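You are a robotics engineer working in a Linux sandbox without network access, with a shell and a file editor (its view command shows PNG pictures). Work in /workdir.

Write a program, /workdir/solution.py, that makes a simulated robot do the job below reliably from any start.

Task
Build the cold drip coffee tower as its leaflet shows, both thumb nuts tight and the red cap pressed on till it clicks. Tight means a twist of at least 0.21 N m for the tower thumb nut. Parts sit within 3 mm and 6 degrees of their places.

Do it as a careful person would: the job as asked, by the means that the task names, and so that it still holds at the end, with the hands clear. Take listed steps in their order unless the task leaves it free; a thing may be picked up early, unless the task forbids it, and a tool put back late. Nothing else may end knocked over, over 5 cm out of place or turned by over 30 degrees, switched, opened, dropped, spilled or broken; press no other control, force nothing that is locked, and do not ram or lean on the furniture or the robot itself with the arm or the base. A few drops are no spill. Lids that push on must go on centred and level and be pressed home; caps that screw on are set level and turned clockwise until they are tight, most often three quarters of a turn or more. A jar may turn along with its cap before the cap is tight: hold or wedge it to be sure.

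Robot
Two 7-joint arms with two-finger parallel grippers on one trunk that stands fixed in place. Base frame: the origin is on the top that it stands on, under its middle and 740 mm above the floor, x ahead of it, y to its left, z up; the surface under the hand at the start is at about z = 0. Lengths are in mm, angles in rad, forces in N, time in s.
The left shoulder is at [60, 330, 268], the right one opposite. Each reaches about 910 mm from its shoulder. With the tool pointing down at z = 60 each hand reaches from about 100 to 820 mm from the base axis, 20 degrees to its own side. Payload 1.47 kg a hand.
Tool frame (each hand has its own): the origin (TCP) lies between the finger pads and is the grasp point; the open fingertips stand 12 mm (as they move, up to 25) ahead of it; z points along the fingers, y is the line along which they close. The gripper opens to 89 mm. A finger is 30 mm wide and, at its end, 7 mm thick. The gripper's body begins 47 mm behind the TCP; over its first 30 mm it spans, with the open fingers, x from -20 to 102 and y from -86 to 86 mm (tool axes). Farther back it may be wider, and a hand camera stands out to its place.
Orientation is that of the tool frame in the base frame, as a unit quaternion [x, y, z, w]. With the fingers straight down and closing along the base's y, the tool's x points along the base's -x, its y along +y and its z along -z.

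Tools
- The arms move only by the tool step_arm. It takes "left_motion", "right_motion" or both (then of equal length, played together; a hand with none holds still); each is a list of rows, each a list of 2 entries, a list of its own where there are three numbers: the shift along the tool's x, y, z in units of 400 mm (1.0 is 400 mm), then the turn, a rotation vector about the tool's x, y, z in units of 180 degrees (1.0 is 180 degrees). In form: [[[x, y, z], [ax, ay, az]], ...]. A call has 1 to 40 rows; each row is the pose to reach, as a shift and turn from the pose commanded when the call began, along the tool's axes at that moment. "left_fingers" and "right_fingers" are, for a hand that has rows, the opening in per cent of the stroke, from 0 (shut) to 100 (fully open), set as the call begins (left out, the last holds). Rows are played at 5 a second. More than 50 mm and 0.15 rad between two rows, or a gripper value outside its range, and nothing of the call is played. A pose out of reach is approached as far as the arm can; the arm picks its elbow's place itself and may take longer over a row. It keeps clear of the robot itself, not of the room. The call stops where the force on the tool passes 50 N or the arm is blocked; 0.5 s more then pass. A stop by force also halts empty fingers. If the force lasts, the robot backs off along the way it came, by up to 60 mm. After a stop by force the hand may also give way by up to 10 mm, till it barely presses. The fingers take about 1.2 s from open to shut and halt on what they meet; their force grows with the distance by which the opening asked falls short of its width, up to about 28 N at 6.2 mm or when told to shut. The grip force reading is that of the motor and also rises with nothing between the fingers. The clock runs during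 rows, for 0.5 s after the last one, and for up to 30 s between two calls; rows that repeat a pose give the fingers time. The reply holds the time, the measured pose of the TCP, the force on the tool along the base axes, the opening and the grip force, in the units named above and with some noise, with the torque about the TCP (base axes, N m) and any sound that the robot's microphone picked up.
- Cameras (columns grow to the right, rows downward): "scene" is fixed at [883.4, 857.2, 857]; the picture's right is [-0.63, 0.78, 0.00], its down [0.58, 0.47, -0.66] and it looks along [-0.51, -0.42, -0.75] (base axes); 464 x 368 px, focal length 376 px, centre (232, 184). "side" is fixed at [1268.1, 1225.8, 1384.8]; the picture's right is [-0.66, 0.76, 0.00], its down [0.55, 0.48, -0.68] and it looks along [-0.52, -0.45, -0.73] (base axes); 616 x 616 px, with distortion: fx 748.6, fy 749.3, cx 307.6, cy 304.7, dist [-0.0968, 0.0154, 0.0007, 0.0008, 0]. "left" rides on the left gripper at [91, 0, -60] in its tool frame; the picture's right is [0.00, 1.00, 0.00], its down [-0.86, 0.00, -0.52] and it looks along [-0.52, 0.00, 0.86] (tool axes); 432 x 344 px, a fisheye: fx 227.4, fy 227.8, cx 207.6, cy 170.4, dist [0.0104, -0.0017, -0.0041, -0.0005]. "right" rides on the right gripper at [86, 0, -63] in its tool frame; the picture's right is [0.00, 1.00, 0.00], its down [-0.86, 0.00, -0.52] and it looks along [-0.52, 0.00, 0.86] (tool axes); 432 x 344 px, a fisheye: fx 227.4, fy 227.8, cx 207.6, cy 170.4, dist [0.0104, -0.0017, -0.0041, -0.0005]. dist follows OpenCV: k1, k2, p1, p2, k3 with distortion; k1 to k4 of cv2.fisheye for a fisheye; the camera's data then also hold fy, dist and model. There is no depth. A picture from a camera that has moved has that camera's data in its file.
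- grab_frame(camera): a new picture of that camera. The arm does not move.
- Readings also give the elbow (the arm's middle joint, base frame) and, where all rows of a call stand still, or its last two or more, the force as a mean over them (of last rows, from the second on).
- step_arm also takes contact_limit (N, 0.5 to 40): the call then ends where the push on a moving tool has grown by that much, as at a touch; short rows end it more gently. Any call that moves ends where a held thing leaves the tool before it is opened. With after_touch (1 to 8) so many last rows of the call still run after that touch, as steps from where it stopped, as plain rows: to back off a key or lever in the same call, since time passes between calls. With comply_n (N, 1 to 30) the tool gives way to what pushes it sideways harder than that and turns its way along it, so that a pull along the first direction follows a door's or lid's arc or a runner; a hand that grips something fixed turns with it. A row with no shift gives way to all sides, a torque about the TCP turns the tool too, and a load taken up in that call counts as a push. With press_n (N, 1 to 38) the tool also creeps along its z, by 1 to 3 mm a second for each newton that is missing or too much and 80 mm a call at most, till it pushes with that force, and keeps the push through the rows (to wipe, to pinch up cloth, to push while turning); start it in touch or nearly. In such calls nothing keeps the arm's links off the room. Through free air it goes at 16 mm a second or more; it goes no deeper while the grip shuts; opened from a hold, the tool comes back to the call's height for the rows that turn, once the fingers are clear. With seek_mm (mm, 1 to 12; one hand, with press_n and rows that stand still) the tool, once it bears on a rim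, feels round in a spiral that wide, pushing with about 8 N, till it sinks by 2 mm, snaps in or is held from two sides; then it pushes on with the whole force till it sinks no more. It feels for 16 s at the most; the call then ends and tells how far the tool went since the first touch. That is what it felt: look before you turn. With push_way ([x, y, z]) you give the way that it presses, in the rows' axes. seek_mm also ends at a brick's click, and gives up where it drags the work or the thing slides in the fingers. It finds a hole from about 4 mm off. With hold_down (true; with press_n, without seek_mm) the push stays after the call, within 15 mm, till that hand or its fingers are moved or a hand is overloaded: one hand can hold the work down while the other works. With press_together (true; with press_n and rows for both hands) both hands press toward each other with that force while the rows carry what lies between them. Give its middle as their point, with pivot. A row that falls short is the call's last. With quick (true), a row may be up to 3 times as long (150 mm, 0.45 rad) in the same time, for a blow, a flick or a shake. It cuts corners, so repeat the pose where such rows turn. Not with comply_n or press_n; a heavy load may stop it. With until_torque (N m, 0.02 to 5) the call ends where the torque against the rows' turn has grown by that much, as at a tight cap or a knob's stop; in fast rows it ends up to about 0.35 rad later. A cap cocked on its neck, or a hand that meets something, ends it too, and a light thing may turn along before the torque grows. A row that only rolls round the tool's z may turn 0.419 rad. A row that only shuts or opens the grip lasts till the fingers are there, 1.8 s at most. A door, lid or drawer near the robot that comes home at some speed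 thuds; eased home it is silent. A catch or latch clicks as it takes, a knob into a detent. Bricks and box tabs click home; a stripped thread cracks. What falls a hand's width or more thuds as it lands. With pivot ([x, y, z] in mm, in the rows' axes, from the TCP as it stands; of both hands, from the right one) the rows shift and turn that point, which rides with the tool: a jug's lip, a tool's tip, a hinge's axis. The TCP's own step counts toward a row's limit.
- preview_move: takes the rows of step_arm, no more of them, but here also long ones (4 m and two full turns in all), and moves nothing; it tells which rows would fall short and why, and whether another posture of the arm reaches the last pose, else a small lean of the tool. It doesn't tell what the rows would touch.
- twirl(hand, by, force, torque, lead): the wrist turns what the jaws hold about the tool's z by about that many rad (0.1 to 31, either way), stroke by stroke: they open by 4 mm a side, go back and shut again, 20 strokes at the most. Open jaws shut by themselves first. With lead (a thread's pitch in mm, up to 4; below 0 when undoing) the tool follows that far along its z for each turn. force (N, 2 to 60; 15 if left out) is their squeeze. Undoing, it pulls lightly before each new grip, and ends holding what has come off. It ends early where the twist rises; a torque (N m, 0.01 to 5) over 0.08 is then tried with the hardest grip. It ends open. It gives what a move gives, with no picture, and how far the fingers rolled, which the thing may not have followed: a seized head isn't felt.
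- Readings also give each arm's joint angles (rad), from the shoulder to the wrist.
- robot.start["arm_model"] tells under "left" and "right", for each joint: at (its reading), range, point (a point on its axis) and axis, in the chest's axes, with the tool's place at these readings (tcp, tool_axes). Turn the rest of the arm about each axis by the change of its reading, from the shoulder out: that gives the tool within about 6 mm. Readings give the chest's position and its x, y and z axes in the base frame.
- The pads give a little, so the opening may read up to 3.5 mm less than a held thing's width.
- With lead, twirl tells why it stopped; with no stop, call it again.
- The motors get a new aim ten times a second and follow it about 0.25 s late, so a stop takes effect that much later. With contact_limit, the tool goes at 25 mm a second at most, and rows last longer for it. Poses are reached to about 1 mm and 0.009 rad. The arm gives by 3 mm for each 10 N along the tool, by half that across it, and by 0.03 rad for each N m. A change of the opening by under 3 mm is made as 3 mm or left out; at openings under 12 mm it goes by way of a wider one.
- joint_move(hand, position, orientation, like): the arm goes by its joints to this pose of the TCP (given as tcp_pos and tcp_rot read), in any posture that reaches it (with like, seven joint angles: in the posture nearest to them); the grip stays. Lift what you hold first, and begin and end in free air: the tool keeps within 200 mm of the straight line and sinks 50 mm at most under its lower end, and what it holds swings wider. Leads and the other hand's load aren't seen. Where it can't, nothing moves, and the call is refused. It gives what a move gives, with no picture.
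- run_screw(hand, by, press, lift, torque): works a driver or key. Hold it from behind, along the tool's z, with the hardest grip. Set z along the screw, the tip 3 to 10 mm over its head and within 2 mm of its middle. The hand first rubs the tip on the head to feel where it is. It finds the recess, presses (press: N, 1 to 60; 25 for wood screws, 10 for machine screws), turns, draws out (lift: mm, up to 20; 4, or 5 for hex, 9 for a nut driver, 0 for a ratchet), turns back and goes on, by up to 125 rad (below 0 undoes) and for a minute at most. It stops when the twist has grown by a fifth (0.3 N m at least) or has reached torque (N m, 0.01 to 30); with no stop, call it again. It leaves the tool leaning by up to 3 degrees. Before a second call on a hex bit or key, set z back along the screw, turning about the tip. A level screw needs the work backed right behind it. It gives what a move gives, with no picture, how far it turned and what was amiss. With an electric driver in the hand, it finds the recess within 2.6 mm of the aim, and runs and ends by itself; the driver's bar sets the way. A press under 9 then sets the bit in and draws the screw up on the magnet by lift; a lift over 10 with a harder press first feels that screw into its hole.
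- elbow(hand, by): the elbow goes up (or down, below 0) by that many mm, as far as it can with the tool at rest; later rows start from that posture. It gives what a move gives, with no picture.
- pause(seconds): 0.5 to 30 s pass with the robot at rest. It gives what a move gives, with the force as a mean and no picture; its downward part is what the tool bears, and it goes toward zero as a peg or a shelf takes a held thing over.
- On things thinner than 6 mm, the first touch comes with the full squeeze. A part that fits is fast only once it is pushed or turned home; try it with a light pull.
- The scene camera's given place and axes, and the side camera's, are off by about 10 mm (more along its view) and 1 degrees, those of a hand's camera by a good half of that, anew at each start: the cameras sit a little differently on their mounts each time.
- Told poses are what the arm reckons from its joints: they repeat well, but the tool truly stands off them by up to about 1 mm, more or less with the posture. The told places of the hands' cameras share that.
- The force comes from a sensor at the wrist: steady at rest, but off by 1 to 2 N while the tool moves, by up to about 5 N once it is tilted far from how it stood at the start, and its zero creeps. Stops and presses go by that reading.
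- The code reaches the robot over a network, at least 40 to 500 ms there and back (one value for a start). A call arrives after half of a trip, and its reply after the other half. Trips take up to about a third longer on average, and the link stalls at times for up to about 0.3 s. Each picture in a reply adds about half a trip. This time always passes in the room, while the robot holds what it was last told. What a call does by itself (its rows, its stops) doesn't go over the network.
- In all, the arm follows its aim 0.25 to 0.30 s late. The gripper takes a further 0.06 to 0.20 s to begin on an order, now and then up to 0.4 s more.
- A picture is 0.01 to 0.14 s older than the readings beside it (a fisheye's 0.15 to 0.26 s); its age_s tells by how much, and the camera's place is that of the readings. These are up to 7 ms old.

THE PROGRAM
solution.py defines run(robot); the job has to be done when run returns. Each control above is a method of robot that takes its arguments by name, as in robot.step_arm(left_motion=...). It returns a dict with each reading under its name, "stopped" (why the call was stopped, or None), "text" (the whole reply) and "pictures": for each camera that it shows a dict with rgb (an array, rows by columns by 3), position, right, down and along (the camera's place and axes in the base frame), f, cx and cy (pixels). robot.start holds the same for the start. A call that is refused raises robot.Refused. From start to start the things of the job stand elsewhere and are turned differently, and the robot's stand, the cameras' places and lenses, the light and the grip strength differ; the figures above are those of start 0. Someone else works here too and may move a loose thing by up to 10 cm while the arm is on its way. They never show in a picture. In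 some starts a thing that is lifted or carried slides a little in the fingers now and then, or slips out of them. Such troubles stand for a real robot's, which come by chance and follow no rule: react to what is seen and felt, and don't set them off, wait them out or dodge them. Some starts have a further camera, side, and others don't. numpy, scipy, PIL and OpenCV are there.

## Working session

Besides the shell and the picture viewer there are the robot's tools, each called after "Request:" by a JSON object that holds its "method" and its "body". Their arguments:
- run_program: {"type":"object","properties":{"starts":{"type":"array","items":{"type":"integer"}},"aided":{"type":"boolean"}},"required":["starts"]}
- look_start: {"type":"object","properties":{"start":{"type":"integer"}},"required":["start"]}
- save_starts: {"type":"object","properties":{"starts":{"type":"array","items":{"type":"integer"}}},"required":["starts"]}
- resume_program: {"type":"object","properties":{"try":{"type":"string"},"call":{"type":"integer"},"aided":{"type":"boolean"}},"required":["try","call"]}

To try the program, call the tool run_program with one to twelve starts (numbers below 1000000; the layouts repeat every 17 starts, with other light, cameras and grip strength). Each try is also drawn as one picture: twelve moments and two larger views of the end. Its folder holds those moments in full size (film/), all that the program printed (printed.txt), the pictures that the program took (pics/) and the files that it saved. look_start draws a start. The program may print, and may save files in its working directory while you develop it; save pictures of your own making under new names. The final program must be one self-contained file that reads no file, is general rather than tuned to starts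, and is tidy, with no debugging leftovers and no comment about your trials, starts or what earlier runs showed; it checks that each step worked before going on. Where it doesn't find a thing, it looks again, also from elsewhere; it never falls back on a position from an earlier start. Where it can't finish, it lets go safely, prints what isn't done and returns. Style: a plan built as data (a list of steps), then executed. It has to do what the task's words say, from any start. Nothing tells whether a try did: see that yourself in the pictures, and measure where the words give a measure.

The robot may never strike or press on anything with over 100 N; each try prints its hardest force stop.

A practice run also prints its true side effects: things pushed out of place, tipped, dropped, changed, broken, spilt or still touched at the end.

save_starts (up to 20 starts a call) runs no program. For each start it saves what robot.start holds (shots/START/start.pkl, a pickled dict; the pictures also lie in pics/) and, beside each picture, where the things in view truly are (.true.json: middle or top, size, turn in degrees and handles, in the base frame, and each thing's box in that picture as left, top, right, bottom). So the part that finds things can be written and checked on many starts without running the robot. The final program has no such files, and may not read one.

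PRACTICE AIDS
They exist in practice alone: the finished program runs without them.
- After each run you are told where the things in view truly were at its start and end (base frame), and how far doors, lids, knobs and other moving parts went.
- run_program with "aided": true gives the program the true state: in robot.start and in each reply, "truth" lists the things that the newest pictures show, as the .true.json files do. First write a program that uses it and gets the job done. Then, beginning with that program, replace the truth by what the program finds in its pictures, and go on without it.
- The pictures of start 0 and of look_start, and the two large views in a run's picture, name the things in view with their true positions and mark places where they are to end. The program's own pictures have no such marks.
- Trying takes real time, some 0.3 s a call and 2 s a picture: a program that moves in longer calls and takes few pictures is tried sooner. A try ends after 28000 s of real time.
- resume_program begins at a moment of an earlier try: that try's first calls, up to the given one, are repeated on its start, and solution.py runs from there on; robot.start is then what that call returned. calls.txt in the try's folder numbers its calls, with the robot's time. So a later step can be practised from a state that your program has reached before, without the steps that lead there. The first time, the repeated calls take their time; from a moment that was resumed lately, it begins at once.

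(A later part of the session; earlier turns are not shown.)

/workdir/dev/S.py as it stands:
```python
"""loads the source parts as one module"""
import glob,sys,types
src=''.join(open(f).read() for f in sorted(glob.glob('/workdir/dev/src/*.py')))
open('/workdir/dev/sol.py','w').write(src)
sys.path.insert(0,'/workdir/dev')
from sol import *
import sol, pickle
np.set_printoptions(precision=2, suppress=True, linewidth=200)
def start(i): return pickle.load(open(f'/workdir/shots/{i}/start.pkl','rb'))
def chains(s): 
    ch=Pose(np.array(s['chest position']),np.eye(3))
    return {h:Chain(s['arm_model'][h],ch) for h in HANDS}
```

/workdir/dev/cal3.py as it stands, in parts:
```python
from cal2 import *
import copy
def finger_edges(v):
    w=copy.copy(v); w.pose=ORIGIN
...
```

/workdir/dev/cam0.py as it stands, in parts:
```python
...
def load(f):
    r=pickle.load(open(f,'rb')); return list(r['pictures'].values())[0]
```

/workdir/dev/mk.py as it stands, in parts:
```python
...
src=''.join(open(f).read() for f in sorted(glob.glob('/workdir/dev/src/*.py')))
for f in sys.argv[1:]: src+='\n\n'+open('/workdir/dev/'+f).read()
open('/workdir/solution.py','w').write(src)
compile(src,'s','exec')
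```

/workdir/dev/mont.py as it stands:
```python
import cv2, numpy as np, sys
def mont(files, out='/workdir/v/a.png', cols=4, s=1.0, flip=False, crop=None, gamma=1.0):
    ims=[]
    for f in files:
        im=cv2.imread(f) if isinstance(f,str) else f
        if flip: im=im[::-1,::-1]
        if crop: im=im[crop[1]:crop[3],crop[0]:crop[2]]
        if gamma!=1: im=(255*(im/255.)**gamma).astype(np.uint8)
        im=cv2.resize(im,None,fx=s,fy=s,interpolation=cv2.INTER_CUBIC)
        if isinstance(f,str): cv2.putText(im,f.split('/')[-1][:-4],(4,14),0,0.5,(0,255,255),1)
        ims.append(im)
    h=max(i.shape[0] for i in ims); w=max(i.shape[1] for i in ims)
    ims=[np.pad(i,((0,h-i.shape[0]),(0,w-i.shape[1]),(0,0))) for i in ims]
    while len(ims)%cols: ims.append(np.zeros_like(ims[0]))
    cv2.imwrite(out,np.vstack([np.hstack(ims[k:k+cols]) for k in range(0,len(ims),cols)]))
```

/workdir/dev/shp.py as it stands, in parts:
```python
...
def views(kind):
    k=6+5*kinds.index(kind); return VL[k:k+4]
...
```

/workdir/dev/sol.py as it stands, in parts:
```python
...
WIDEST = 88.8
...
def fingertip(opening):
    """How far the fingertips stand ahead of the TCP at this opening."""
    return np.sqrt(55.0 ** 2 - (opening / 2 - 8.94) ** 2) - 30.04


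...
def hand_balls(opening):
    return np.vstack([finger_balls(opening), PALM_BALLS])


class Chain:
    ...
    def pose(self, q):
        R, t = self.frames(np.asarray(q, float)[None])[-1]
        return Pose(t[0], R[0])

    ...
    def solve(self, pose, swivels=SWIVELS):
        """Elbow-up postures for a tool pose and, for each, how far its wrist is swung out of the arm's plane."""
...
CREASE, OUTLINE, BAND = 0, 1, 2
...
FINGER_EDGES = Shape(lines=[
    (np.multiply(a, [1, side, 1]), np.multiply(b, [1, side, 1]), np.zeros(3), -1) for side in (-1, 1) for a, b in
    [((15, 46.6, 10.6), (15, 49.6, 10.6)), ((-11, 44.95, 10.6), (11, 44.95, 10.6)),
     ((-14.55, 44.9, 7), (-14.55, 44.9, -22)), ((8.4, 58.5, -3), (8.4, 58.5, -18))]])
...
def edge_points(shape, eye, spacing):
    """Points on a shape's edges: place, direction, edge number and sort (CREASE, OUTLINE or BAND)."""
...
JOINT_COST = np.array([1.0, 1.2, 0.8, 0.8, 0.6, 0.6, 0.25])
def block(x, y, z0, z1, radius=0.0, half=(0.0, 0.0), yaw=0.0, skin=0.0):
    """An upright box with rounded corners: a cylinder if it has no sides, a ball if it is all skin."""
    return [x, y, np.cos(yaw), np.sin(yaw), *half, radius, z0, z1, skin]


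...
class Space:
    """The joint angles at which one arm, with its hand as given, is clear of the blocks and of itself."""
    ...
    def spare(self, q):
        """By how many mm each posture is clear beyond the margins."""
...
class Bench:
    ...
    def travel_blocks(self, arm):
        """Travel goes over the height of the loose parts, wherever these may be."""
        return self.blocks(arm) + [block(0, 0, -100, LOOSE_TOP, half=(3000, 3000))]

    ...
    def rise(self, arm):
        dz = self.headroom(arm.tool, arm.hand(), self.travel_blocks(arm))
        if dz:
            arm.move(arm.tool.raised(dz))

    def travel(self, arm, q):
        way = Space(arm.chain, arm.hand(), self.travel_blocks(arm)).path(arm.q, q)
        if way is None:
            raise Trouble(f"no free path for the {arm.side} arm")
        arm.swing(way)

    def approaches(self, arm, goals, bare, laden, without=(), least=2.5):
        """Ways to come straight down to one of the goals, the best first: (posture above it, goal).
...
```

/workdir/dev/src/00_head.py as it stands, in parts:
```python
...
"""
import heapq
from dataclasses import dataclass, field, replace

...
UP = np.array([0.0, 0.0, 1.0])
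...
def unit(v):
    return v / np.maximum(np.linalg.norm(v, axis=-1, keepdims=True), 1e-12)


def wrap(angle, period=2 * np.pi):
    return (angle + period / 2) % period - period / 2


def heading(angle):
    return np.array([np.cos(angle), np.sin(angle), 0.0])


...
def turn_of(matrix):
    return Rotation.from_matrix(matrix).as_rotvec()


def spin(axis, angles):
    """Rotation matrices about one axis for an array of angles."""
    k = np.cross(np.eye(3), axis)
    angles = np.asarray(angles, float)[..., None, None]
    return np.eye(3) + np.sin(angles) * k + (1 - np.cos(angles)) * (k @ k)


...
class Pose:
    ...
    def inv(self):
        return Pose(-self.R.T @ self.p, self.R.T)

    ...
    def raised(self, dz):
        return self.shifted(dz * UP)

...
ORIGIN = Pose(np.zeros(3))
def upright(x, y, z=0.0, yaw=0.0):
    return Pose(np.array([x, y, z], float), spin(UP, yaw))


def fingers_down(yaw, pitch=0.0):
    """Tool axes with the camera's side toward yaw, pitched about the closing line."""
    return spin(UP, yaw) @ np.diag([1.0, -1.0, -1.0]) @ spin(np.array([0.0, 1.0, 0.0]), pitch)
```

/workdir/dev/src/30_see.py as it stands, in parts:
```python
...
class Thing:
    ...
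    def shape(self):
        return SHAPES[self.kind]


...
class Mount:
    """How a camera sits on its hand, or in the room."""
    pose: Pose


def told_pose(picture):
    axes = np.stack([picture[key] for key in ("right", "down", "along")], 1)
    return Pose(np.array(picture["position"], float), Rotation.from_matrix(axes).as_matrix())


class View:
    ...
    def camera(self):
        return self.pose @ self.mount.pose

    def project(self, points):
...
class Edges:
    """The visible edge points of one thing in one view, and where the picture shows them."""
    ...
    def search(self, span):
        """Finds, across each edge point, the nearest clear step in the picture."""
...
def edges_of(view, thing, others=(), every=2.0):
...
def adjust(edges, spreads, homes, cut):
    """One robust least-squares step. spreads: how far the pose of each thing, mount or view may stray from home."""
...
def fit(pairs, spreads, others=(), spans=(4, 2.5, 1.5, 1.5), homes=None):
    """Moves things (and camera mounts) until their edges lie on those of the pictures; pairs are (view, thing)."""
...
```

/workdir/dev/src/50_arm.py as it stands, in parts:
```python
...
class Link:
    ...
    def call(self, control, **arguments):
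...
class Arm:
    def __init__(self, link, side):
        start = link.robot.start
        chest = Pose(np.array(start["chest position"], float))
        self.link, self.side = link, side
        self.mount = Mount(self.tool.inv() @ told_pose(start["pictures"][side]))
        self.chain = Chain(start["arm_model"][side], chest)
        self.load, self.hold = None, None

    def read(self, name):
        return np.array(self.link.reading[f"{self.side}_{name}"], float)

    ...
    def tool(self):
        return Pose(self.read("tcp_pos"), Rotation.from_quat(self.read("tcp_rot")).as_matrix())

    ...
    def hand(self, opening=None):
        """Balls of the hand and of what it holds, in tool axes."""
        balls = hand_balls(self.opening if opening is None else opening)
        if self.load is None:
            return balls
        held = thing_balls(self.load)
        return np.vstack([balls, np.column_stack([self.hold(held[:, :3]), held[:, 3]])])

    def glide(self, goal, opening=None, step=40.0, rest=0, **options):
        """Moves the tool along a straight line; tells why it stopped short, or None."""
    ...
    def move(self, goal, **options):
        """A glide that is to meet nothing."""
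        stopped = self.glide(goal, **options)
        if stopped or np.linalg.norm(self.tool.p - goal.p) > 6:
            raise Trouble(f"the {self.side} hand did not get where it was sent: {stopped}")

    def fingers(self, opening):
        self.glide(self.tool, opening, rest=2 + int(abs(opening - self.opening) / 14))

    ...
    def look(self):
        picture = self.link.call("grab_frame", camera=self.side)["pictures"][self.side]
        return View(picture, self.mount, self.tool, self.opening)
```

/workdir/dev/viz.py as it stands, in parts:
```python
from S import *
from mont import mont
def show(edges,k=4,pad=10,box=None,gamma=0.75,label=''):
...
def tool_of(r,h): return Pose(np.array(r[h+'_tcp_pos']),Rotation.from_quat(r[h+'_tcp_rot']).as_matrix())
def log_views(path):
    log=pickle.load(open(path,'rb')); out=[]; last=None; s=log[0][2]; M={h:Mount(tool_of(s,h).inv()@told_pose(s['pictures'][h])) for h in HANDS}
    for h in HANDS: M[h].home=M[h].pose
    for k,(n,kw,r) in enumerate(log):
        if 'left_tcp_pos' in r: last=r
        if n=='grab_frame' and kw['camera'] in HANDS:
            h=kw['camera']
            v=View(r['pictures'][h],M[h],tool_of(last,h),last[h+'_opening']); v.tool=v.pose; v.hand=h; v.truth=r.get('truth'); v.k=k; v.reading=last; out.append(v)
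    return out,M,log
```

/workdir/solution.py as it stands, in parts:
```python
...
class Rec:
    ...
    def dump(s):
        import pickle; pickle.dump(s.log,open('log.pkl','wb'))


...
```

View /workdir/start0/pics/000_side.png

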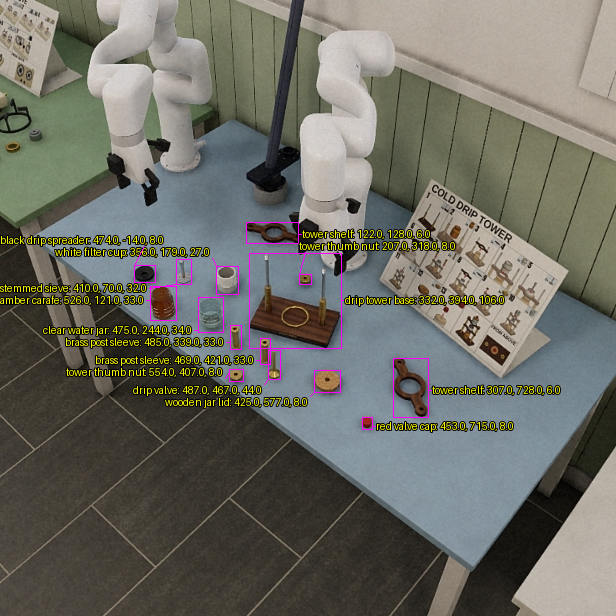

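```bash
cd /workdir/dev; python - <<'EOF'
import re
s=open('src/30_see.py').read()
s=s.rstrip('\n')+'''


def finger_edges(view):
    own = copy.copy(view)
    own.pose = ORIGIN
    points, along, numbers, _ = edge_points(FINGER_EDGES, view.mount.pose.p, 1.0)
    run = own.project(points + 0.5 * along) - own.project(points)
    return Edges(own, Thing("fingers", ORIGIN), points, unit(run[:, ::-1] * [1, -1]), numbers, np.full(len(points), OUTLINE))


def standing(thing, stray):
    """How far a thing that stands on the table may stray from its pose in a fit."""
    return np.array([stray, stray, 0.3, 0, 0, stray / 100 * (thing.kind in ("base", "shelf"))])


def calibrate(views, things, spans=(10, 8, 6, 4, 2.5, 1.5, 1.5)):
    """Finds how a camera sits on its hand, from the open fingers and from things seen from several sides."""
    mount = views[0].mount
    spreads = {mount: np.array([6, 6, 6, 0.012, 0.012, 0.012])}
    homes = {mount: mount.told}
    for span in (20, 14, 9, 6, 3):
        edges = [finger_edges(view).search(span) for view in views]
        for cut in (1.5 * span, span, 0.8 * span):
            adjust(edges, spreads, homes, cut)
    spreads |= {thing: standing(thing, 30) for thing in things} | {view: np.repeat([0.4, 0.0012], 3) for view in views}
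    homes = {key: key.pose for key in spreads} | homes
    for span in spans:
        edges = [edges_of(view, thing, things) for view in views for thing in things
                 if np.linalg.norm(thing.pose.p - view.camera.p) < 520]
        edges = [e.search(span) for e in edges if len(e.points) > 10] + [finger_edges(v).search(min(span, 4)) for v in views]
        for cut in (1.5 * span, span, 0.8 * span):
            adjust(edges, spreads, homes, cut)


'''
s=s.replace('''    """How a camera sits on its hand, or in the room."""
    pose: Pose
''','''    """How a camera sits on its hand, or in the room: as told, and as found."""
    told: Pose
    pose: Pose
''')
open('src/30_see.py','w').write(s)
s=open('src/00_head.py').read().replace('import heapq\n','import copy\n'); open('src/00_head.py','w').write(s)
s=open('src/50_arm.py').read().replace('self.mount = Mount(self.tool.inv() @ told_pose(start["pictures"][side]))','self.mount = Mount(*[self.tool.inv() @ told_pose(start["pictures"][side])] * 2)'); open('src/50_arm.py','w').write(s)
s=open('viz.py').read().replace("Mount(tool_of(s,h).inv()@told_pose(s['pictures'][h]))","Mount(*[tool_of(s,h).inv()@told_pose(s['pictures'][h])]*2)"); open('viz.py','w').write(s)
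EOF
cat > rec.py <<'EOF'
import pickle, time as _time
REPLAY=None
class Rec:
    """development recorder; with REPLAY=(run folder, call) it feeds the logged replies first"""
    def __init__(s, robot):
        s._r=robot; s.Refused=robot.Refused; s.old=[]; s.start=robot.start
        if REPLAY:
            log=[]
            with open(f'/workdir/runs/{REPLAY[0]}/log.pkl','rb') as f:
                while len(log)<=REPLAY[1]: log.append(pickle.load(f))
            s.start=log[0][2]; s.old=log[1:]
        s.log=[]; s.f=open('log.pkl','wb'); s.add(('start',{},s.start))
    def add(s,e): s.log.append(e); pickle.dump(e,s.f); s.f.flush()
    def __getattr__(s,name):
        f=getattr(s._r,name)
        def g(**kw):
            if s.old:
                n,k,r=s.old.pop(0)
                assert n==name,(n,name,len(s.log))
                if not s.old: print('---- live from here',flush=True)
            else:
                try: r=f(**kw)
                except s.Refused as e: r={'refused':str(e)}
            s.add((name,kw,r))
            if 'refused' in r: raise s.Refused(r['refused'])
            return r
        return g
    @property
    def n(s): return len(s.log)-1
EOF
python - <<'EOF'
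s=open('/workdir/dev/viz.py').read()
s=s.replace("def log_views(path):\n    log=pickle.load(open(path,'rb'));","""def load_log(path):
    if '/' not in path: path=glob.glob(f'/workdir/runs/{path}*/log.pkl')[0]
    log=[]
    with open(path,'rb') as f:
        try:
            while 1: log.append(pickle.load(f))
        except EOFError: pass
    return log[0] if isinstance(log[0],list) else log
def log_views(path):
    log=load_log(path);""").replace("from S import *","from S import *\nimport glob")
open('/workdir/dev/viz.py','w').write(s)
s=open('/workdir/dev/mk.py').read()
s=s.replace("for f in sys.argv[1:]: src+='\\n\\n'+open('/workdir/dev/'+f).read()","for f in sys.argv[1:]: src+='\\n\\n'+(f if '=' in f else open('/workdir/dev/'+f).read())")
open('/workdir/dev/mk.py','w').write(s)
EOF
cat mk.py; head -12 /workdir/runs/007_start13/calls.txt
cat > probe_build.py <<'EOF'
@dataclass(frozen=True)
class Grip:
    width: float
    tips: float
GRIPS = {"carafe": Grip(58, 26), "shelf": Grip(74, 3), "cup": Grip(48.4, 33), "sieve": Grip(11.2, 51), "spreader": Grip(52, 6.5),
 "sleeve": Grip(22, 52), "nut": Grip(30, 6.5), "jar": Grip(58.4, 40), "valve": Grip(7.8, 67), "lid": Grip(58, 8.5), "cap": Grip(21.4, 4)}
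# kind, x, seat, entry, mate
PLAN=[("carafe",0,20,24.2,'base'),("shelf",0,107.5,212.5,'base'),("cup",0,93.5,119.5,'shelf'),("sieve",0,99.5,147.5,'cup'),("spreader",0,142.5,163.5,'cup'),("sleeve",-70,119.5,212.5,'base'),("sleeve",70,119.5,212.5,'base'),
 ("shelf",0,185.5,212.5,'base'),("nut",-70,197.5,212.5,'base'),("nut",70,197.5,212.5,'base'),("jar",0,179.5,197.5,'shelf'),("valve",0,182.5,247.5,'jar'),("lid",0,240.5,270.5,'jar'),("cap",0,260,270.5,'valve')]
YAWS=np.radians(np.arange(0,360,10))
STOP_AFTER=99
def run(robot):
    go(Rec(robot))
def tru(robot,kind,near):
    T=[r for n,k,r in robot.log if 'truth' in r][-1]['truth']
    T=[t for t in T if t['name'].endswith(kind)]
    if not T: return None
    t=min(T,key=lambda t:np.linalg.norm(np.array([*t['centre'][:2],t['foot_top_z'][0]])-near)); return t['centre'][:2],t['foot_top_z'],t['yaw'],t['tilt']
def go(robot):
    np.set_printoptions(precision=2, suppress=True, linewidth=200)
    B=Bench(robot); L,R=B.arms; link=B.link
    def say(tag,a=L):
        r=link.reading; print('   ',robot.n,tag,'t',r['time_s'],'p',a.tool.p,'F',a.read('contact_force'),'M',a.read('moment'),'open',a.opening,a.read('gripper_force'),'|',[l[:200] for l in r['text'].split('\n') if not l.startswith(('left_','right_','chest','time_s','right j','left j'))],flush=True)
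    B.things=[Thing(t['name'].split()[-1],upright(*t['centre'][:2],0,np.radians(t['yaw']))) for t in robot.start['truth'] if 'leaflet' not in t['name']]
    B.fixtures=[block(-230-500,0,0,2000,half=(500,3000)),block(60,660,0,265,half=(230,130),yaw=1.6)]
    base=[t for t in B.things if t.kind=='base'][0]; placed=[base]
    for a in B.arms: a.move(Pose(np.array([*a.tool.p[:2],400.]),a.tool.R))
    def goto(a,pose):
        q,s=a.chain.solve(pose); sp=Space(a.chain,a.hand(),B.travel_blocks(a)).spare(q)
        B.travel(a,q[np.argmin(np.abs(s)+0.1*np.abs(q-a.q)@JOINT_COST+100*(sp<0))])
    goto(R,Pose(np.array([330,-480,420.]),fingers_down(0)))
    V=[]
    for yaw in (2.4,0.8,-0.8,-2.4):
        goto(L,Pose(base.pose.p+[0,0,270]+10*heading(yaw),fingers_down(yaw))); link.call('pause',seconds=0.5); V.append(L.look())
    goto(L,Pose(base.pose.p+[0,0,270],fingers_down(base.pose.yaw+np.pi/2))); L.move(L.tool.raised(-170),opening=WIDEST,rest=2) if 0 else None
    first=True
    for kind,x,seat,entry,mate in PLAN[:STOP_AFTER]:
        g=GRIPS[kind]; part=[t for t in B.things if t.kind==kind and t not in placed][0]; mate=[t for t in placed if t.kind==mate][-1]
        print('==',kind,part.pose.p,'call',robot.n,flush=True)
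        wide=min(WIDEST,g.width+22) if not first else WIDEST; zt=g.tips+fingertip(g.width)
        free=standing(part,30)
        offs=np.radians([40,-40,140,-140]) if kind=='shelf' else YAWS
        goals=[(0,Pose(part.pose.p+zt*UP,fingers_down(part.pose.yaw+o))) for o in offs]
        q,goal=next(B.approaches(L,goals,hand_balls(wide),hand_balls(wide),[part]))
        B.travel(L,q)
        for k in range(4):
            top=max(t[2] for t in part.shape.tubes)
            goal=Pose(part.pose.p+zt*UP,goal.R)
            L.move(goal.raised(top-g.tips+15),opening=wide,rest=3)
            v=L.look(); tt=tru(robot,kind,part.pose.p)
            if np.linalg.norm(tt[0]-part.pose.p[:2])<6: break
            print('MOVED',tt); part.pose=upright(*tt[0],0,np.radians(tt[2])); B.rise(L); L.move(Pose(np.array([*part.pose.p[:2],L.tool.p[2]]),L.tool.R))
        if first:
            calibrate(V+[v],B.things); first=False; v.pose=L.tool
            print('mount',L.mount.pose.p,'told',L.mount.told.p,'base',base.pose.p,np.degrees(base.pose.yaw))
        part.pose=upright(*part.pose.p[:2],0,part.pose.yaw)
        fit([(v,part)],{part:free},B.things); print('    seen',part.pose.p,np.degrees(part.pose.yaw),'truth',tt)
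        goal=Pose(part.pose.p*[1,1,0]+zt*UP,goal.R)
        L.move(goal,step=15,rest=1); L.fingers(0); say('shut')
        v=L.look(); fit([(v,part)],{part:free},B.things); L.load,L.hold=part,L.tool.inv()@part.pose
        print('    hold',L.hold.p,'truth',tru(robot,kind,part.pose.p))
        L.move(L.tool.raised(10),step=10); B.rise(L); say('lifted')
        rel=g.width+8 if kind!='shelf' else 84
        def target():
            t=mate.pose@upright(x,0,0); return upright(*t.p[:2],base.pose.p[2]+seat,base.pose.yaw)
        def tool_for(yaw):
            t=target(); 
            if kind=='shelf': return Pose(t.p,spin(UP,t.yaw+yaw))@L.hold.inv()
            Rt=fingers_down(t.yaw+yaw); return Pose(t.p-Rt@L.hold.p,Rt)
        yaws=[0,np.pi] if kind=='shelf' else YAWS
        goals=[(0,tool_for(y)) for y in yaws]
        q,goal=next(B.approaches(L,goals,hand_balls(rel),L.hand()))
        yaw=[y for y,(c,gl) in zip(yaws,goals) if gl is goal][0]
        B.travel(L,q); print('    yaw on tower',np.degrees(wrap(np.arctan2(goal.R[1,0],goal.R[0,0])-base.pose.yaw)),'q',L.q)
        if L.opening<g.width-4: say('LOST'); L.look(); print(tru(robot,kind,part.pose.p)); return
        hold0=L.hold
        def sight(wide=False):
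            v=L.look(); b0=base.pose
            fit([(v,base)],{base:np.array([3,3,0.5,0,0,0.03])},B.things,spans=(6,4,2.5,1.5,1.5) if wide else (2.5,1.5,1.5),homes={base:upright(*b0.p[:2],0,b0.yaw)})
            for t in placed[1:]: t.pose=base.pose@b0.inv()@t.pose
            if mate is not base: fit([(v,mate)],{mate:np.array([.7,.7,0.2,0,0,0.01*(mate.kind=='shelf')])},B.things,spans=(2.5,1.5,1.5))
            fit([(v,part)],{part:np.array([2,2,.5,0.01,0.01,0.03*(kind=='shelf')])},B.things,homes={part:L.tool@hold0})
            L.hold=L.tool.inv()@part.pose
            err=(part.pose.p-target().p)
            print('   ',robot.n,'base',base.pose.p,round(np.degrees(base.pose.yaw),2),'mate',base.pose.inv()(mate.pose.p),'hold',L.hold.p-hold0.p,np.degrees(turn_of(L.hold.R@hold0.R.T)),'ERR',err,round(np.degrees(wrap(part.pose.yaw-base.pose.yaw,np.pi)),2)*(kind=='shelf'),'truth',tru(robot,kind,part.pose.p),flush=True)
            return np.linalg.norm(err[:2])+(70*abs(wrap(part.pose.yaw-base.pose.yaw,np.pi)) if kind=='shelf' else 0)
        L.move(tool_for(yaw).raised(entry-seat+14),rest=2); sight(True)
        for attempt in range(3):
            for h in (7,4,3,2.5,2):
                L.move(tool_for(yaw).raised(entry-seat+h),step=3,rest=1); e=sight()
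                if e<0.35 and h<=4: break
            p0=L.tool.p
            st=L.glide(tool_for(yaw).raised(max(entry-seat-6,-4)),step=1.5,contact_limit=3); say('entry'); print('    foot',part.pose.p[2],'drift',L.tool.p-p0)
            if not st or part.pose.p[2]<entry-2.5 or kind in('nut','cap'): break
        else: return
        if not st and entry-seat>14: st=L.glide(tool_for(yaw).raised(6),step=4,contact_limit=5); say('slide')
        if not st: st=L.glide(tool_for(yaw).raised(-6),step=1,contact_limit=4); say('seat')
        print('    foot',part.pose.p[2],'seat',seat); L.look(); print('    truth',tru(robot,kind,part.pose.p))
        if kind=='nut':
            print('    CALL',robot.n)
            for k in range(6):
                link.call('twirl',hand='left',by=31,force=20,torque=0.3,lead=1.5); say('twirl'); L.look(); print('    truth',tru(robot,kind,part.pose.p),tru(robot,'base',base.pose.p))
                if link.reading['stopped'] or 'twist' in link.reading['text']: break
        elif kind=='cap':
            print('    CALL',robot.n)
            L.glide(L.tool,rest=12,press_n=25); say('press'); L.look(); print('    truth',tru(robot,kind,part.pose.p))
        elif part.pose.p[2]>seat+3:
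            print('NOT SEATED'); return
        L.load=None; L.fingers(rel); part.pose=target(); placed.append(part); say('open')
        L.move(L.tool.raised(25),step=10,rest=1); L.look(); print('    END truth',tru(robot,kind,part.pose.p),'want',part.pose.p); B.rise(L)
EOF
sed -i '/if 0 else None/d' probe_build.py
python mk.py rec.py probe_build.py
```

```text
"""solution.py = src parts + dev additions"""
import sys,glob
src=''.join(open(f).read() for f in sorted(glob.glob('/workdir/dev/src/*.py')))
for f in sys.argv[1:]: src+='\n\n'+(f if '=' in f else open('/workdir/dev/'+f).read())
open('/workdir/solution.py','w').write(src)
compile(src,'s','exec')
1 1.1 s step_arm
2 2.3 s step_arm
3 4.7 s joint_move
4 6.2 s joint_move
5 7.9 s joint_move
6 9.3 s joint_move
7 10.8 s joint_move
8 11.9 s pause
9 12.0 s grab_frame
10 14.7 s joint_move
11 15.8 s pause
12 15.9 s grab_frame
```

Request:
{"method": "run_program", "body": {"starts": [13], "aided": true}}

```text
start 13: the program ran to its end; ended at 100 s after 74 calls; force stops 0; side effects: ct shelf is still touched; picture: runs/008_start13/film.png
truly, at the start (base frame, mm): drip tower base middle [406.0, 297.0, 106.0], turned -90.0 degrees; amber carafe middle [394.0, -118.0, 33.0], turned 157.0 degrees; tower shelf middle [195.0, 49.0, 6.0], turned -116.0 degrees; white filter cup middle [476.0, 131.0, 27.0], turned 8.0 degrees; stemmed sieve middle [340.0, -36.0, 32.0], turned 46.0 degrees; black drip spreader middle [466.0, -5.0, 8.0], turned -61.0 degrees; brass post sleeve middle [288.0, 254.0, 33.0], turned 56.0 degrees; brass post sleeve middle [404.0, 558.0, 33.0], turned 24.0 degrees; tower shelf middle [285.0, 672.0, 6.0], turned -112.0 degrees; clear water jar middle [222.0, 339.0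, 34.0], turned -114.0 degrees; drip valve middle [506.0, 464.0, 44.0], turned -89.0 degrees; wooden jar lid middle [289.0, 496.0, 8.0], turned -56.0 degrees; tower thumb nut middle [506.0, 283.0, 8.0], turned -123.0 degrees; tower thumb nut middle [466.0, 613.0, 8.0], turned 132.0 degrees; red valve cap middle [441.0, 691.0, 8.0], turned -74.0 degrees
truly, at the end (base frame, mm): drip tower base middle [406.0, 297.0, 106.0], turned -90.0 degrees; amber carafe middle [407.0, 297.0, 53.0], turned -170.0 degrees; tower shelf middle [406.0, 297.0, 194.0], turned -90.0 degrees; white filter cup middle [476.0, 131.0, 27.0], turned 8.0 degrees; stemmed sieve middle [340.0, -36.0, 32.0], turned 46.0 degrees; black drip spreader middle [466.0, -5.0, 8.0], turned -61.0 degrees; brass post sleeve middle [288.0, 254.0, 33.0], turned 56.0 degrees; brass post sleeve middle [404.0, 558.0, 33.0], turned 24.0 degrees; tower shelf middle [285.0, 672.0, 6.0], turned -112.0 degrees; clear water jar middle [222.0, 339.0, 34.0], turned -114.0 degrees; drip valve middle [506.0, 464.0, 44.0], turned -89.0 degrees; wooden jar lid middle [289.0, 496.0, 8.0], turned -56.0 degrees; tower thumb nut middle [506.0, 283.0, 8.0], turned -123.0 degrees; tower thumb nut middle [466.0, 613.0, 8.0], turned 132.0 degrees; red valve cap middle [441.0, 691.0, 8.0], turned -74.0 degrees
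base [407.22 296.88   0.04] -90.14 mate [0. 0. 0.] hold [-0.13  0.11 -0.19] [ 0.01 -0.29  0.  ] ERR [ 0.18 -0.18  8.44] -0.0 truth ([407.0, 296.0], [27.0, 94.0], -170.0, 0)
    43 entry t 62.5 p [407.6 296.9  67.1] F [0.  0.4 0.2] M [-0.05  0.    0.  ] open 57.9 27.1 | ["stopped in row 7 (left hand): the force on the tool changed by as much as was asked; the commanded pose now lies on the row's line, as far along as the tool got"]
    foot 20.87828650046555 drift [-0.3  0.4 -7.6]
    foot 20.87828650046555 seat 20
    truth ([407.0, 297.0], [20.0, 86.0], -170.0, 0)
    45 open t 64.1 p [407.6 296.8  67.1] F [-0.1  0.3  0.1] M [-0.04 -0.02  0.  ] open 66.3 0.0 | []
    END truth ([407.0, 297.0], [20.0, 86.0], -170.0, 0) want [407.22 296.88  20.04]
== shelf [194.4   48.39   0.05] call 48
    seen [195.2   48.12   0.51] -115.98716002922151 truth ([195.0, 49.0], [0.0, 12.0], -116.0, 0)
    57 shut t 83.0 p [194.9  48.6  20. ] F [-0.1  0.   0.5] M [-0.02  0.03 -0.01] open 73.5 27.2 | []
    hold [-0.01 -0.1  19.24] truth ([194.0, 49.0], [0.0, 12.0], -116.0, 0)
    60 lifted t 85.9 p [195.3  48.2 150. ] F [ 0.   0.3 -0.2] M [-0.06  0.01 -0.01] open 73.5 27.3 | []
    yaw on tower 39.87972763343472 q [ 0.11 -0.43 -0.02  2.34 -0.    1.23 -0.78]
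    65 base [407.6  297.11  -0.04] -90.17 mate [0. 0. 0.] hold [0.12 0.19 0.06] [ 0.1  -0.48  0.34] ERR [ -0.45  -1.3  119.74] -0.11 truth ([407.0, 296.0], [226.0, 239.0], -90.0, 0)
    67 base [407.28 296.73  -0.01] -90.2 mate [0. 0. 0.] hold [0.12 0.18 0.05] [ 0.16 -0.44  0.32] ERR [  0.67   0.74 111.22] -0.06 truth ([408.0, 298.0], [218.0, 230.0], -90.0, 0)
    69 base [407.42 296.89  -0.04] -90.26 mate [0. 0. 0.] hold [0.13 0.18 0.04] [ 0.13 -0.48  0.34] ERR [  0.16  -0.54 109.37] -0.01 truth ([407.0, 297.0], [215.0, 229.0], -90.0, 1)
    71 base [407.36 296.74  -0.15] -90.14 mate [0. 0. 0.] hold [0.13 0.17 0.05] [ 0.15 -0.47  0.35] ERR [  0.01  -0.16 108.06] 0.01 truth ([407.0, 297.0], [214.0, 227.0], -90.0, 0)
    72 entry t 98.1 p [406.9 297.1 225.7] F [0.4 0.1 0. ] M [0.   0.07 0.  ] open 73.5 26.9 | []
    foot 206.40706120205834 drift [-0.4  0.2 -9. ]
    73 slide t 100.0 p [406.9 297.1 207.8] F [ 0.3  0.  -0.7] M [-0.01 -0.01 -0.1 ] open 73.5 26.8 | ["stopped in row 7 (left hand): the force on the tool changed by as much as was asked; the commanded pose now lies on the row's line, as far along as the tool got"]
    foot 188.50706133667683 seat 107.5
    truth ([406.0, 297.0], [176.0, 212.0], -90.0, 8)
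NOT SEATED
```

```bash
cd /workdir/runs/008_start13; head -16 printed.txt; ls pics/*.png | tail -8; cd /workdir/dev; python -c "
from mont import mont
import glob
f=sorted(glob.glob('/workdir/runs/008_start13/pics/*left.png'))[-2:]
mont(f,cols=2,s=2,gamma=0.7)"
```

```text
== carafe [ 394. -118.    0.] call 18
MOVED ([343.0, -95.0], [0.0, 66.0], 157.0, 0)
mount [ 81.76   2.97 -57.49] told [ 86.8   0.  -62.7] base [406.52 297.34  -0.19] -90.19250801582405
    seen [342.87 -94.82   0.36] 157.00000000000938 truth ([343.0, -95.0], [0.0, 66.0], 157.0, 0)
    29 shut t 44.0 p [342.7 -95.   47.4] F [-0.7  0.1  0.4] M [ 0.01 -0.09  0.  ] open 57.9 26.8 | []
    hold [-0.3   0.02 46.41] truth ([342.0, -95.0], [0.0, 66.0], 157.0, 0)
    32 lifted t 46.6 p [342.5 -94.2 167. ] F [ 0.2  0.3 -1. ] M [-0.05  0.02  0.  ] open 57.9 27.2 | []
    yaw on tower 40.00000000000001 q [ 0.1  -0.33  0.    2.57 -0.    0.91 -0.78]
    38 base [407.27 296.8    0.09] -90.16 mate [0. 0. 0.] hold [-0.03  0.09 -0.13] [ 0.06 -0.16  0.  ] ERR [-1.39  0.94 18.03] -0.0 truth ([406.0, 298.0], [37.0, 104.0], -170.0, 0)
    40 base [407.27 296.98   0.1 ] -90.15 mate [0. 0. 0.] hold [-0.05  0.06 -0.25] [ 0.07 -0.27  0.  ] ERR [ 0.11 -0.21 11.24] -0.0 truth ([407.0, 296.0], [30.0, 96.0], -170.0, 0)
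    42 base [407.22 296.88   0.04] -90.14 mate [0. 0. 0.] hold [-0.13  0.11 -0.19] [ 0.01 -0.29  0.  ] ERR [ 0.18 -0.18  8.44] -0.0 truth ([407.0, 296.0], [27.0, 94.0], -170.0, 0)
    43 entry t 62.5 p [407.6 296.9  67.1] F [0.  0.4 0.2] M [-0.05  0.    0.  ] open 57.9 27.1 | ["stopped in row 7 (left hand): the force on the tool changed by as much as was asked; the commanded pose now lies on the row's line, as far along as the tool got"]
    foot 20.87828650046555 drift [-0.3  0.4 -7.6]
    foot 20.87828650046555 seat 20
    truth ([407.0, 297.0], [20.0, 86.0], -170.0, 0)
    45 open t 64.1 p [407.6 296.8  67.1] F [-0.1  0.3  0.1] M [-0.04 -0.02  0.  ] open 66.3 0.0 | []
pics/058_left.png
pics/068_left.png
pics/072_left.png
pics/080_left.png
pics/082_left.png
pics/085_left.png
pics/087_left.png
pics/091_left.png
```

View /workdir/v/a.png

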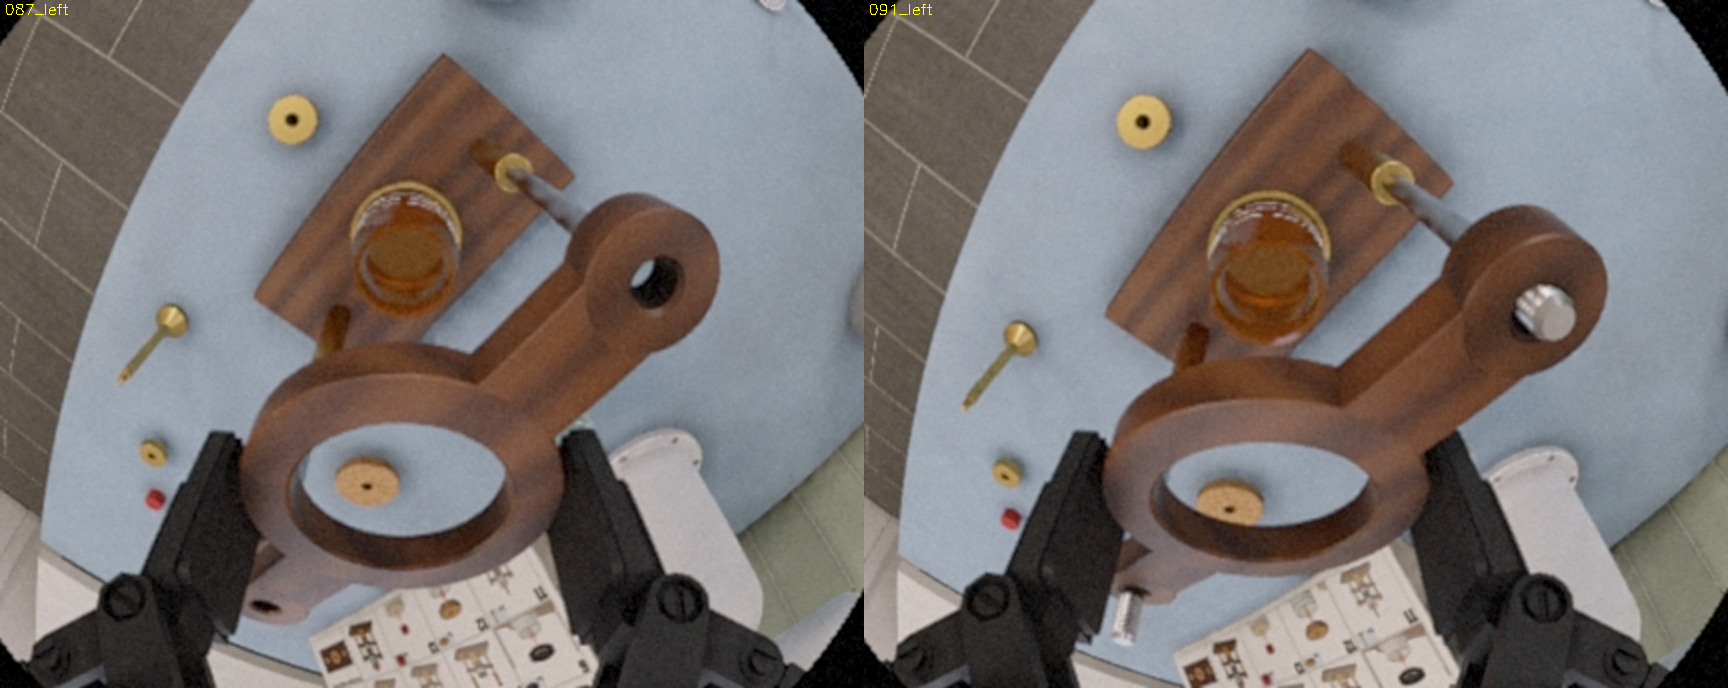

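```bash
cd /workdir/dev; python - <<'EOF'
s=open('probe_build.py').read()
s=s.replace("        g=GRIPS[kind]; part=[t","        if HOOK and HOOK(locals()): return\n        g=GRIPS[kind]; part=[t").replace("STOP_AFTER=99","STOP_AFTER=99; HOOK=None")
open('probe_build.py','w').write(s)
EOF
cat > exp1.py <<'EOF'
def HOOK(E):
    if E['kind']!='shelf': return False
    B,L,base,robot,say,link=[E[k] for k in ('B','L','base','robot','say','link')]
    part=[t for t in B.things if t.kind=='shelf'][0]
    for name,width,tips,radius,ang in (('across',74,2,0,np.radians(50)),('wall',17,2,28.6,np.radians(80))):
        print('=====',name,robot.n)
        wide=WIDEST if radius==0 else width+16; zt=tips+fingertip(width)
        def grasp(): 
            a=part.pose.yaw+ang
            return Pose(part.pose.p*[1,1,0]+zt*UP+radius*heading(a),fingers_down(a+np.pi/2))
        q,goal=next(B.approaches(L,[(0,grasp())],hand_balls(wide),hand_balls(wide),[part]))
        B.travel(L,q); L.move(grasp().raised(28),opening=wide,rest=5)
        fit([(L.look(),part)],{part:standing(part,30)},B.things,spans=(8,6,4,2.5,1.5,1.5)); print('seen',part.pose.p,tru(robot,'shelf',part.pose.p))
        L.move(grasp(),step=15,rest=1); L.fingers(0); say('shut')
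        fit([(L.look(),part)],{part:standing(part,30)},B.things); L.load,L.hold=part,L.tool.inv()@part.pose; home=part.pose; g0=L.tool
        print('hold',L.hold.p,tru(robot,'shelf',part.pose.p)); L.move(L.tool.raised(10),step=10); B.rise(L); qa=L.q
        def tool_for(z,dx=0,dy=0,da=0,flip=0):
            return base.pose@upright(70+dx,dy,z,da)@upright(-70,0,0,flip)@L.hold.inv()
        goals=[(0,tool_for(216,flip=f)) for f in (0,np.pi)]
        q,goal=next(B.approaches(L,goals,hand_balls(wide),L.hand())); flip=0 if goal is goals[0][1] else np.pi
        B.travel(L,q); L.move(tool_for(225,flip=flip),rest=2)
        def sight(tag):
            v=L.look(); h=L.hold; b0=base.pose
            fit([(v,base)],{base:np.array([3,3,0.5,0,0,0.03])},B.things,homes={base:upright(*b0.p[:2],0,b0.yaw)})
            fit([(v,part)],{part:np.array([2,2,.5,0.05,0.05,0.03])},B.things,spans=(8,4,2.5,1.5,1.5)); L.hold=L.tool.inv()@part.pose
            print('   ',tag,robot.n,'eyes',[base.pose.inv()(part.pose([x,0,0])) for x in (-70,70)],'tilt',np.degrees(part.pose.tilt).round(2),tru(robot,'shelf',part.pose.p))
        sight('over'); h0=L.hold
        if radius:
            for dx,dy in ((0,0),(.6,0),(-.6,0),(0,.6),(0,-.6),(1.2,0),(-1.2,0),(0,1.2),(0,-1.2)):
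                L.move(tool_for(219,dx,dy,0,flip),rest=1); L.move(tool_for(215.5,dx,dy,0,flip),rest=2); sight(f'try {dx} {dy}')
                L.glide(L.tool.raised(-9),step=1,contact_limit=2); link.call('pause',seconds=0.6); say('in'); sight('   after')
                L.move(L.tool.raised(12),step=4)
        L.move(tool_for(222,7,0,0.25,flip),rest=2); sight('off'); L.move(tool_for(214,7,0,0.25,flip),rest=2)
        for k in range(8):
            L.glide(L.tool.raised(-0.8),rest=5); say('push')
        sight('pushed'); L.move(L.tool.raised(20)); sight('free'); B.rise(L)
        B.travel(L,qa); L.move(g0.raised(10)); L.glide(g0.raised(-0.5),step=2,contact_limit=10); L.load=None; L.fingers(wide); part.pose=home; L.move(L.tool.raised(25)); B.rise(L)
    return True
EOF
python mk.py rec.py probe_build.py exp1.py "REPLAY=('008_start13',48)"; sed -n 46,50p ../runs/008_start13/calls.txt
```

```text
46 65.7 s step_arm
47 65.8 s grab_frame
48 66.9 s step_arm
49 68.3 s joint_move
50 70.4 s joint_move
```

Request:
{"method": "resume_program", "body": {"try": "008_start13", "call": 48, "aided": true}}

```text
start 13: the program ran to its end; ended at 250 s after 136 calls; force stops 0; side effects: none; picture: runs/009_start13/film.png
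truly, at the start (base frame, mm): drip tower base middle [406.0, 297.0, 106.0], turned -90.0 degrees; amber carafe middle [394.0, -118.0, 33.0], turned 157.0 degrees; tower shelf middle [195.0, 49.0, 6.0], turned -116.0 degrees; white filter cup middle [476.0, 131.0, 27.0], turned 8.0 degrees; stemmed sieve middle [340.0, -36.0, 32.0], turned 46.0 degrees; black drip spreader middle [466.0, -5.0, 8.0], turned -61.0 degrees; brass post sleeve middle [288.0, 254.0, 33.0], turned 56.0 degrees; brass post sleeve middle [404.0, 558.0, 33.0], turned 24.0 degrees; tower shelf middle [285.0, 672.0, 6.0], turned -112.0 degrees; clear water jar middle [222.0, 339.0, 34.0], turned -114.0 degrees; drip valve middle [506.0, 464.0, 44.0], turned -89.0 degrees; wooden jar lid middle [289.0, 496.0, 8.0], turned -56.0 degrees; tower thumb nut middle [506.0, 283.0, 8.0], turned -123.0 degrees; tower thumb nut middle [466.0, 613.0, 8.0], turned 132.0 degrees; red valve cap middle [441.0, 691.0, 8.0], turned -74.0 degrees
truly, at the end (base frame, mm): drip tower base middle [406.0, 297.0, 106.0], turned -90.0 degrees; amber carafe middle [407.0, 297.0, 53.0], turned -170.0 degrees; tower shelf middle [196.0, 48.0, 6.0], turned -118.0 degrees; white filter cup middle [476.0, 131.0, 27.0], turned 8.0 degrees; stemmed sieve middle [340.0, -36.0, 32.0], turned 46.0 degrees; black drip spreader middle [466.0, -5.0, 8.0], turned -61.0 degrees; brass post sleeve middle [288.0, 254.0, 33.0], turned 56.0 degrees; brass post sleeve middle [404.0, 558.0, 33.0], turned 24.0 degrees; tower shelf middle [285.0, 672.0, 6.0], turned -112.0 degrees; clear water jar middle [222.0, 339.0, 34.0], turned -114.0 degrees; drip valve middle [506.0, 464.0, 44.0], turned -89.0 degrees; wooden jar lid middle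 [289.0, 496.0, 8.0], turned -56.0 degrees; tower thumb nut middle [506.0, 283.0, 8.0], turned -123.0 degrees; tower thumb nut middle [466.0, 613.0, 8.0], turned 132.0 degrees; red valve cap middle [441.0, 691.0, 8.0], turned -74.0 degrees
9]), array([ 71.62,  -0.09, 211.79])] tilt 0.29 ([407.0, 296.0], [210.0, 223.0], -90.0, 0)
    try -1.2 0 144 eyes [array([-71.82,  -0.25, 215.91]), array([ 68.18,   0.03, 215.37])] tilt 0.25 ([407.0, 299.0], [214.0, 228.0], -90.0, 1)
    146 in t 201.9 p [434.9 293.6 238. ] F [-0.1 -0.5  0.5] M [-0.06  0.05 -0.01] open 15.3 27.5 | []
       after 147 eyes [array([-71.38,  -0.2 , 212.07]), array([ 68.61,   0.09, 212.22])] tilt 0.07 ([407.0, 299.0], [211.0, 224.0], -90.0, 1)
    try 0 1.2 151 eyes [array([-70.32,   1.99, 215.38]), array([ 69.68,   2.18, 215.53])] tilt 0.07 ([409.0, 298.0], [214.0, 228.0], -90.0, 1)
    153 in t 209.6 p [435.9 292.7 238.2] F [-0.6 -0.2  0.6] M [-0.03  0.04 -0.05] open 15.3 27.5 | []
       after 154 eyes [array([-70.45,   1.05, 212.18]), array([ 69.55,   1.12, 212.35])] tilt 0.29 ([408.0, 298.0], [211.0, 224.0], -90.0, 1)
    try 0 -1.2 158 eyes [array([-69.74,  -1.46, 215.37]), array([ 70.26,  -1.2 , 216.29])] tilt 0.38 ([405.0, 297.0], [215.0, 227.0], -90.0, 0)
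    160 in t 217.6 p [434.  292.2 232. ] F [-0.3  0.2 -0.1] M [-0.04 -0.06  0.01] open 15.3 28.3 | []
       after 161 eyes [array([-69.68,  -1.11, 205.75]), array([ 70.31,  -0.72, 206.65])] tilt 0.38 ([406.0, 297.0], [205.0, 218.0], -90.0, 0)
    off 164 eyes [array([-58.31, -34.53, 221.99]), array([ 77.19,   0.68, 221.76])] tilt 0.78 ([389.0, 288.0], [220.0, 234.0], -76.0, 1)
    166 push t 224.2 p [417.4 290.5 239.3] F [-0.2  0.2  1.5] M [-0.11 -0.02  0.02] open 15.3 28.1 | []
    167 push t 226.0 p [417.4 290.5 239.1] F [-0.3  0.7  3.3] M [-0.19  0.    0.  ] open 15.3 28.4 | []
    168 push t 227.9 p [417.5 290.5 238.8] F [-0.6  1.   3.5] M [-0.24  0.01 -0.03] open 15.3 28.0 | []
    169 push t 229.8 p [417.6 290.5 238.2] F [-0.7  1.1  4.7] M [-0.29  0.04 -0.04] open 15.3 27.4 | []
    170 push t 231.6 p [417.7 290.4 238. ] F [-1.   1.1  4.9] M [-0.29  0.04 -0.05] open 15.3 28.2 | []
    171 push t 233.5 p [417.7 290.3 237.4] F [-1.5  1.4  5.5] M [-0.34  0.01 -0.07] open 15.6 27.7 | []
    172 push t 235.4 p [418.1 290.3 236.4] F [-1.8  1.1  4.9] M [-0.29  0.02 -0.09] open 15.6 28.3 | []
    173 push t 237.2 p [418.2 290.2 236.1] F [-1.2  1.   5. ] M [-0.31  0.02 -0.05] open 15.6 27.7 | []
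    pushed 174 eyes [array([-58.35, -34.  , 208.07]), array([ 77.19,   0.56, 214.01])] tilt 2.85 ([390.0, 289.0], [207.0, 225.0], -76.0, 2)
    free 176 eyes [array([-58.26, -35.05, 226.17]), array([ 77.29,  -0.33, 230.99])] tilt 2.7 ([389.0, 288.0], [225.0, 242.0], -76.0, 2)
```

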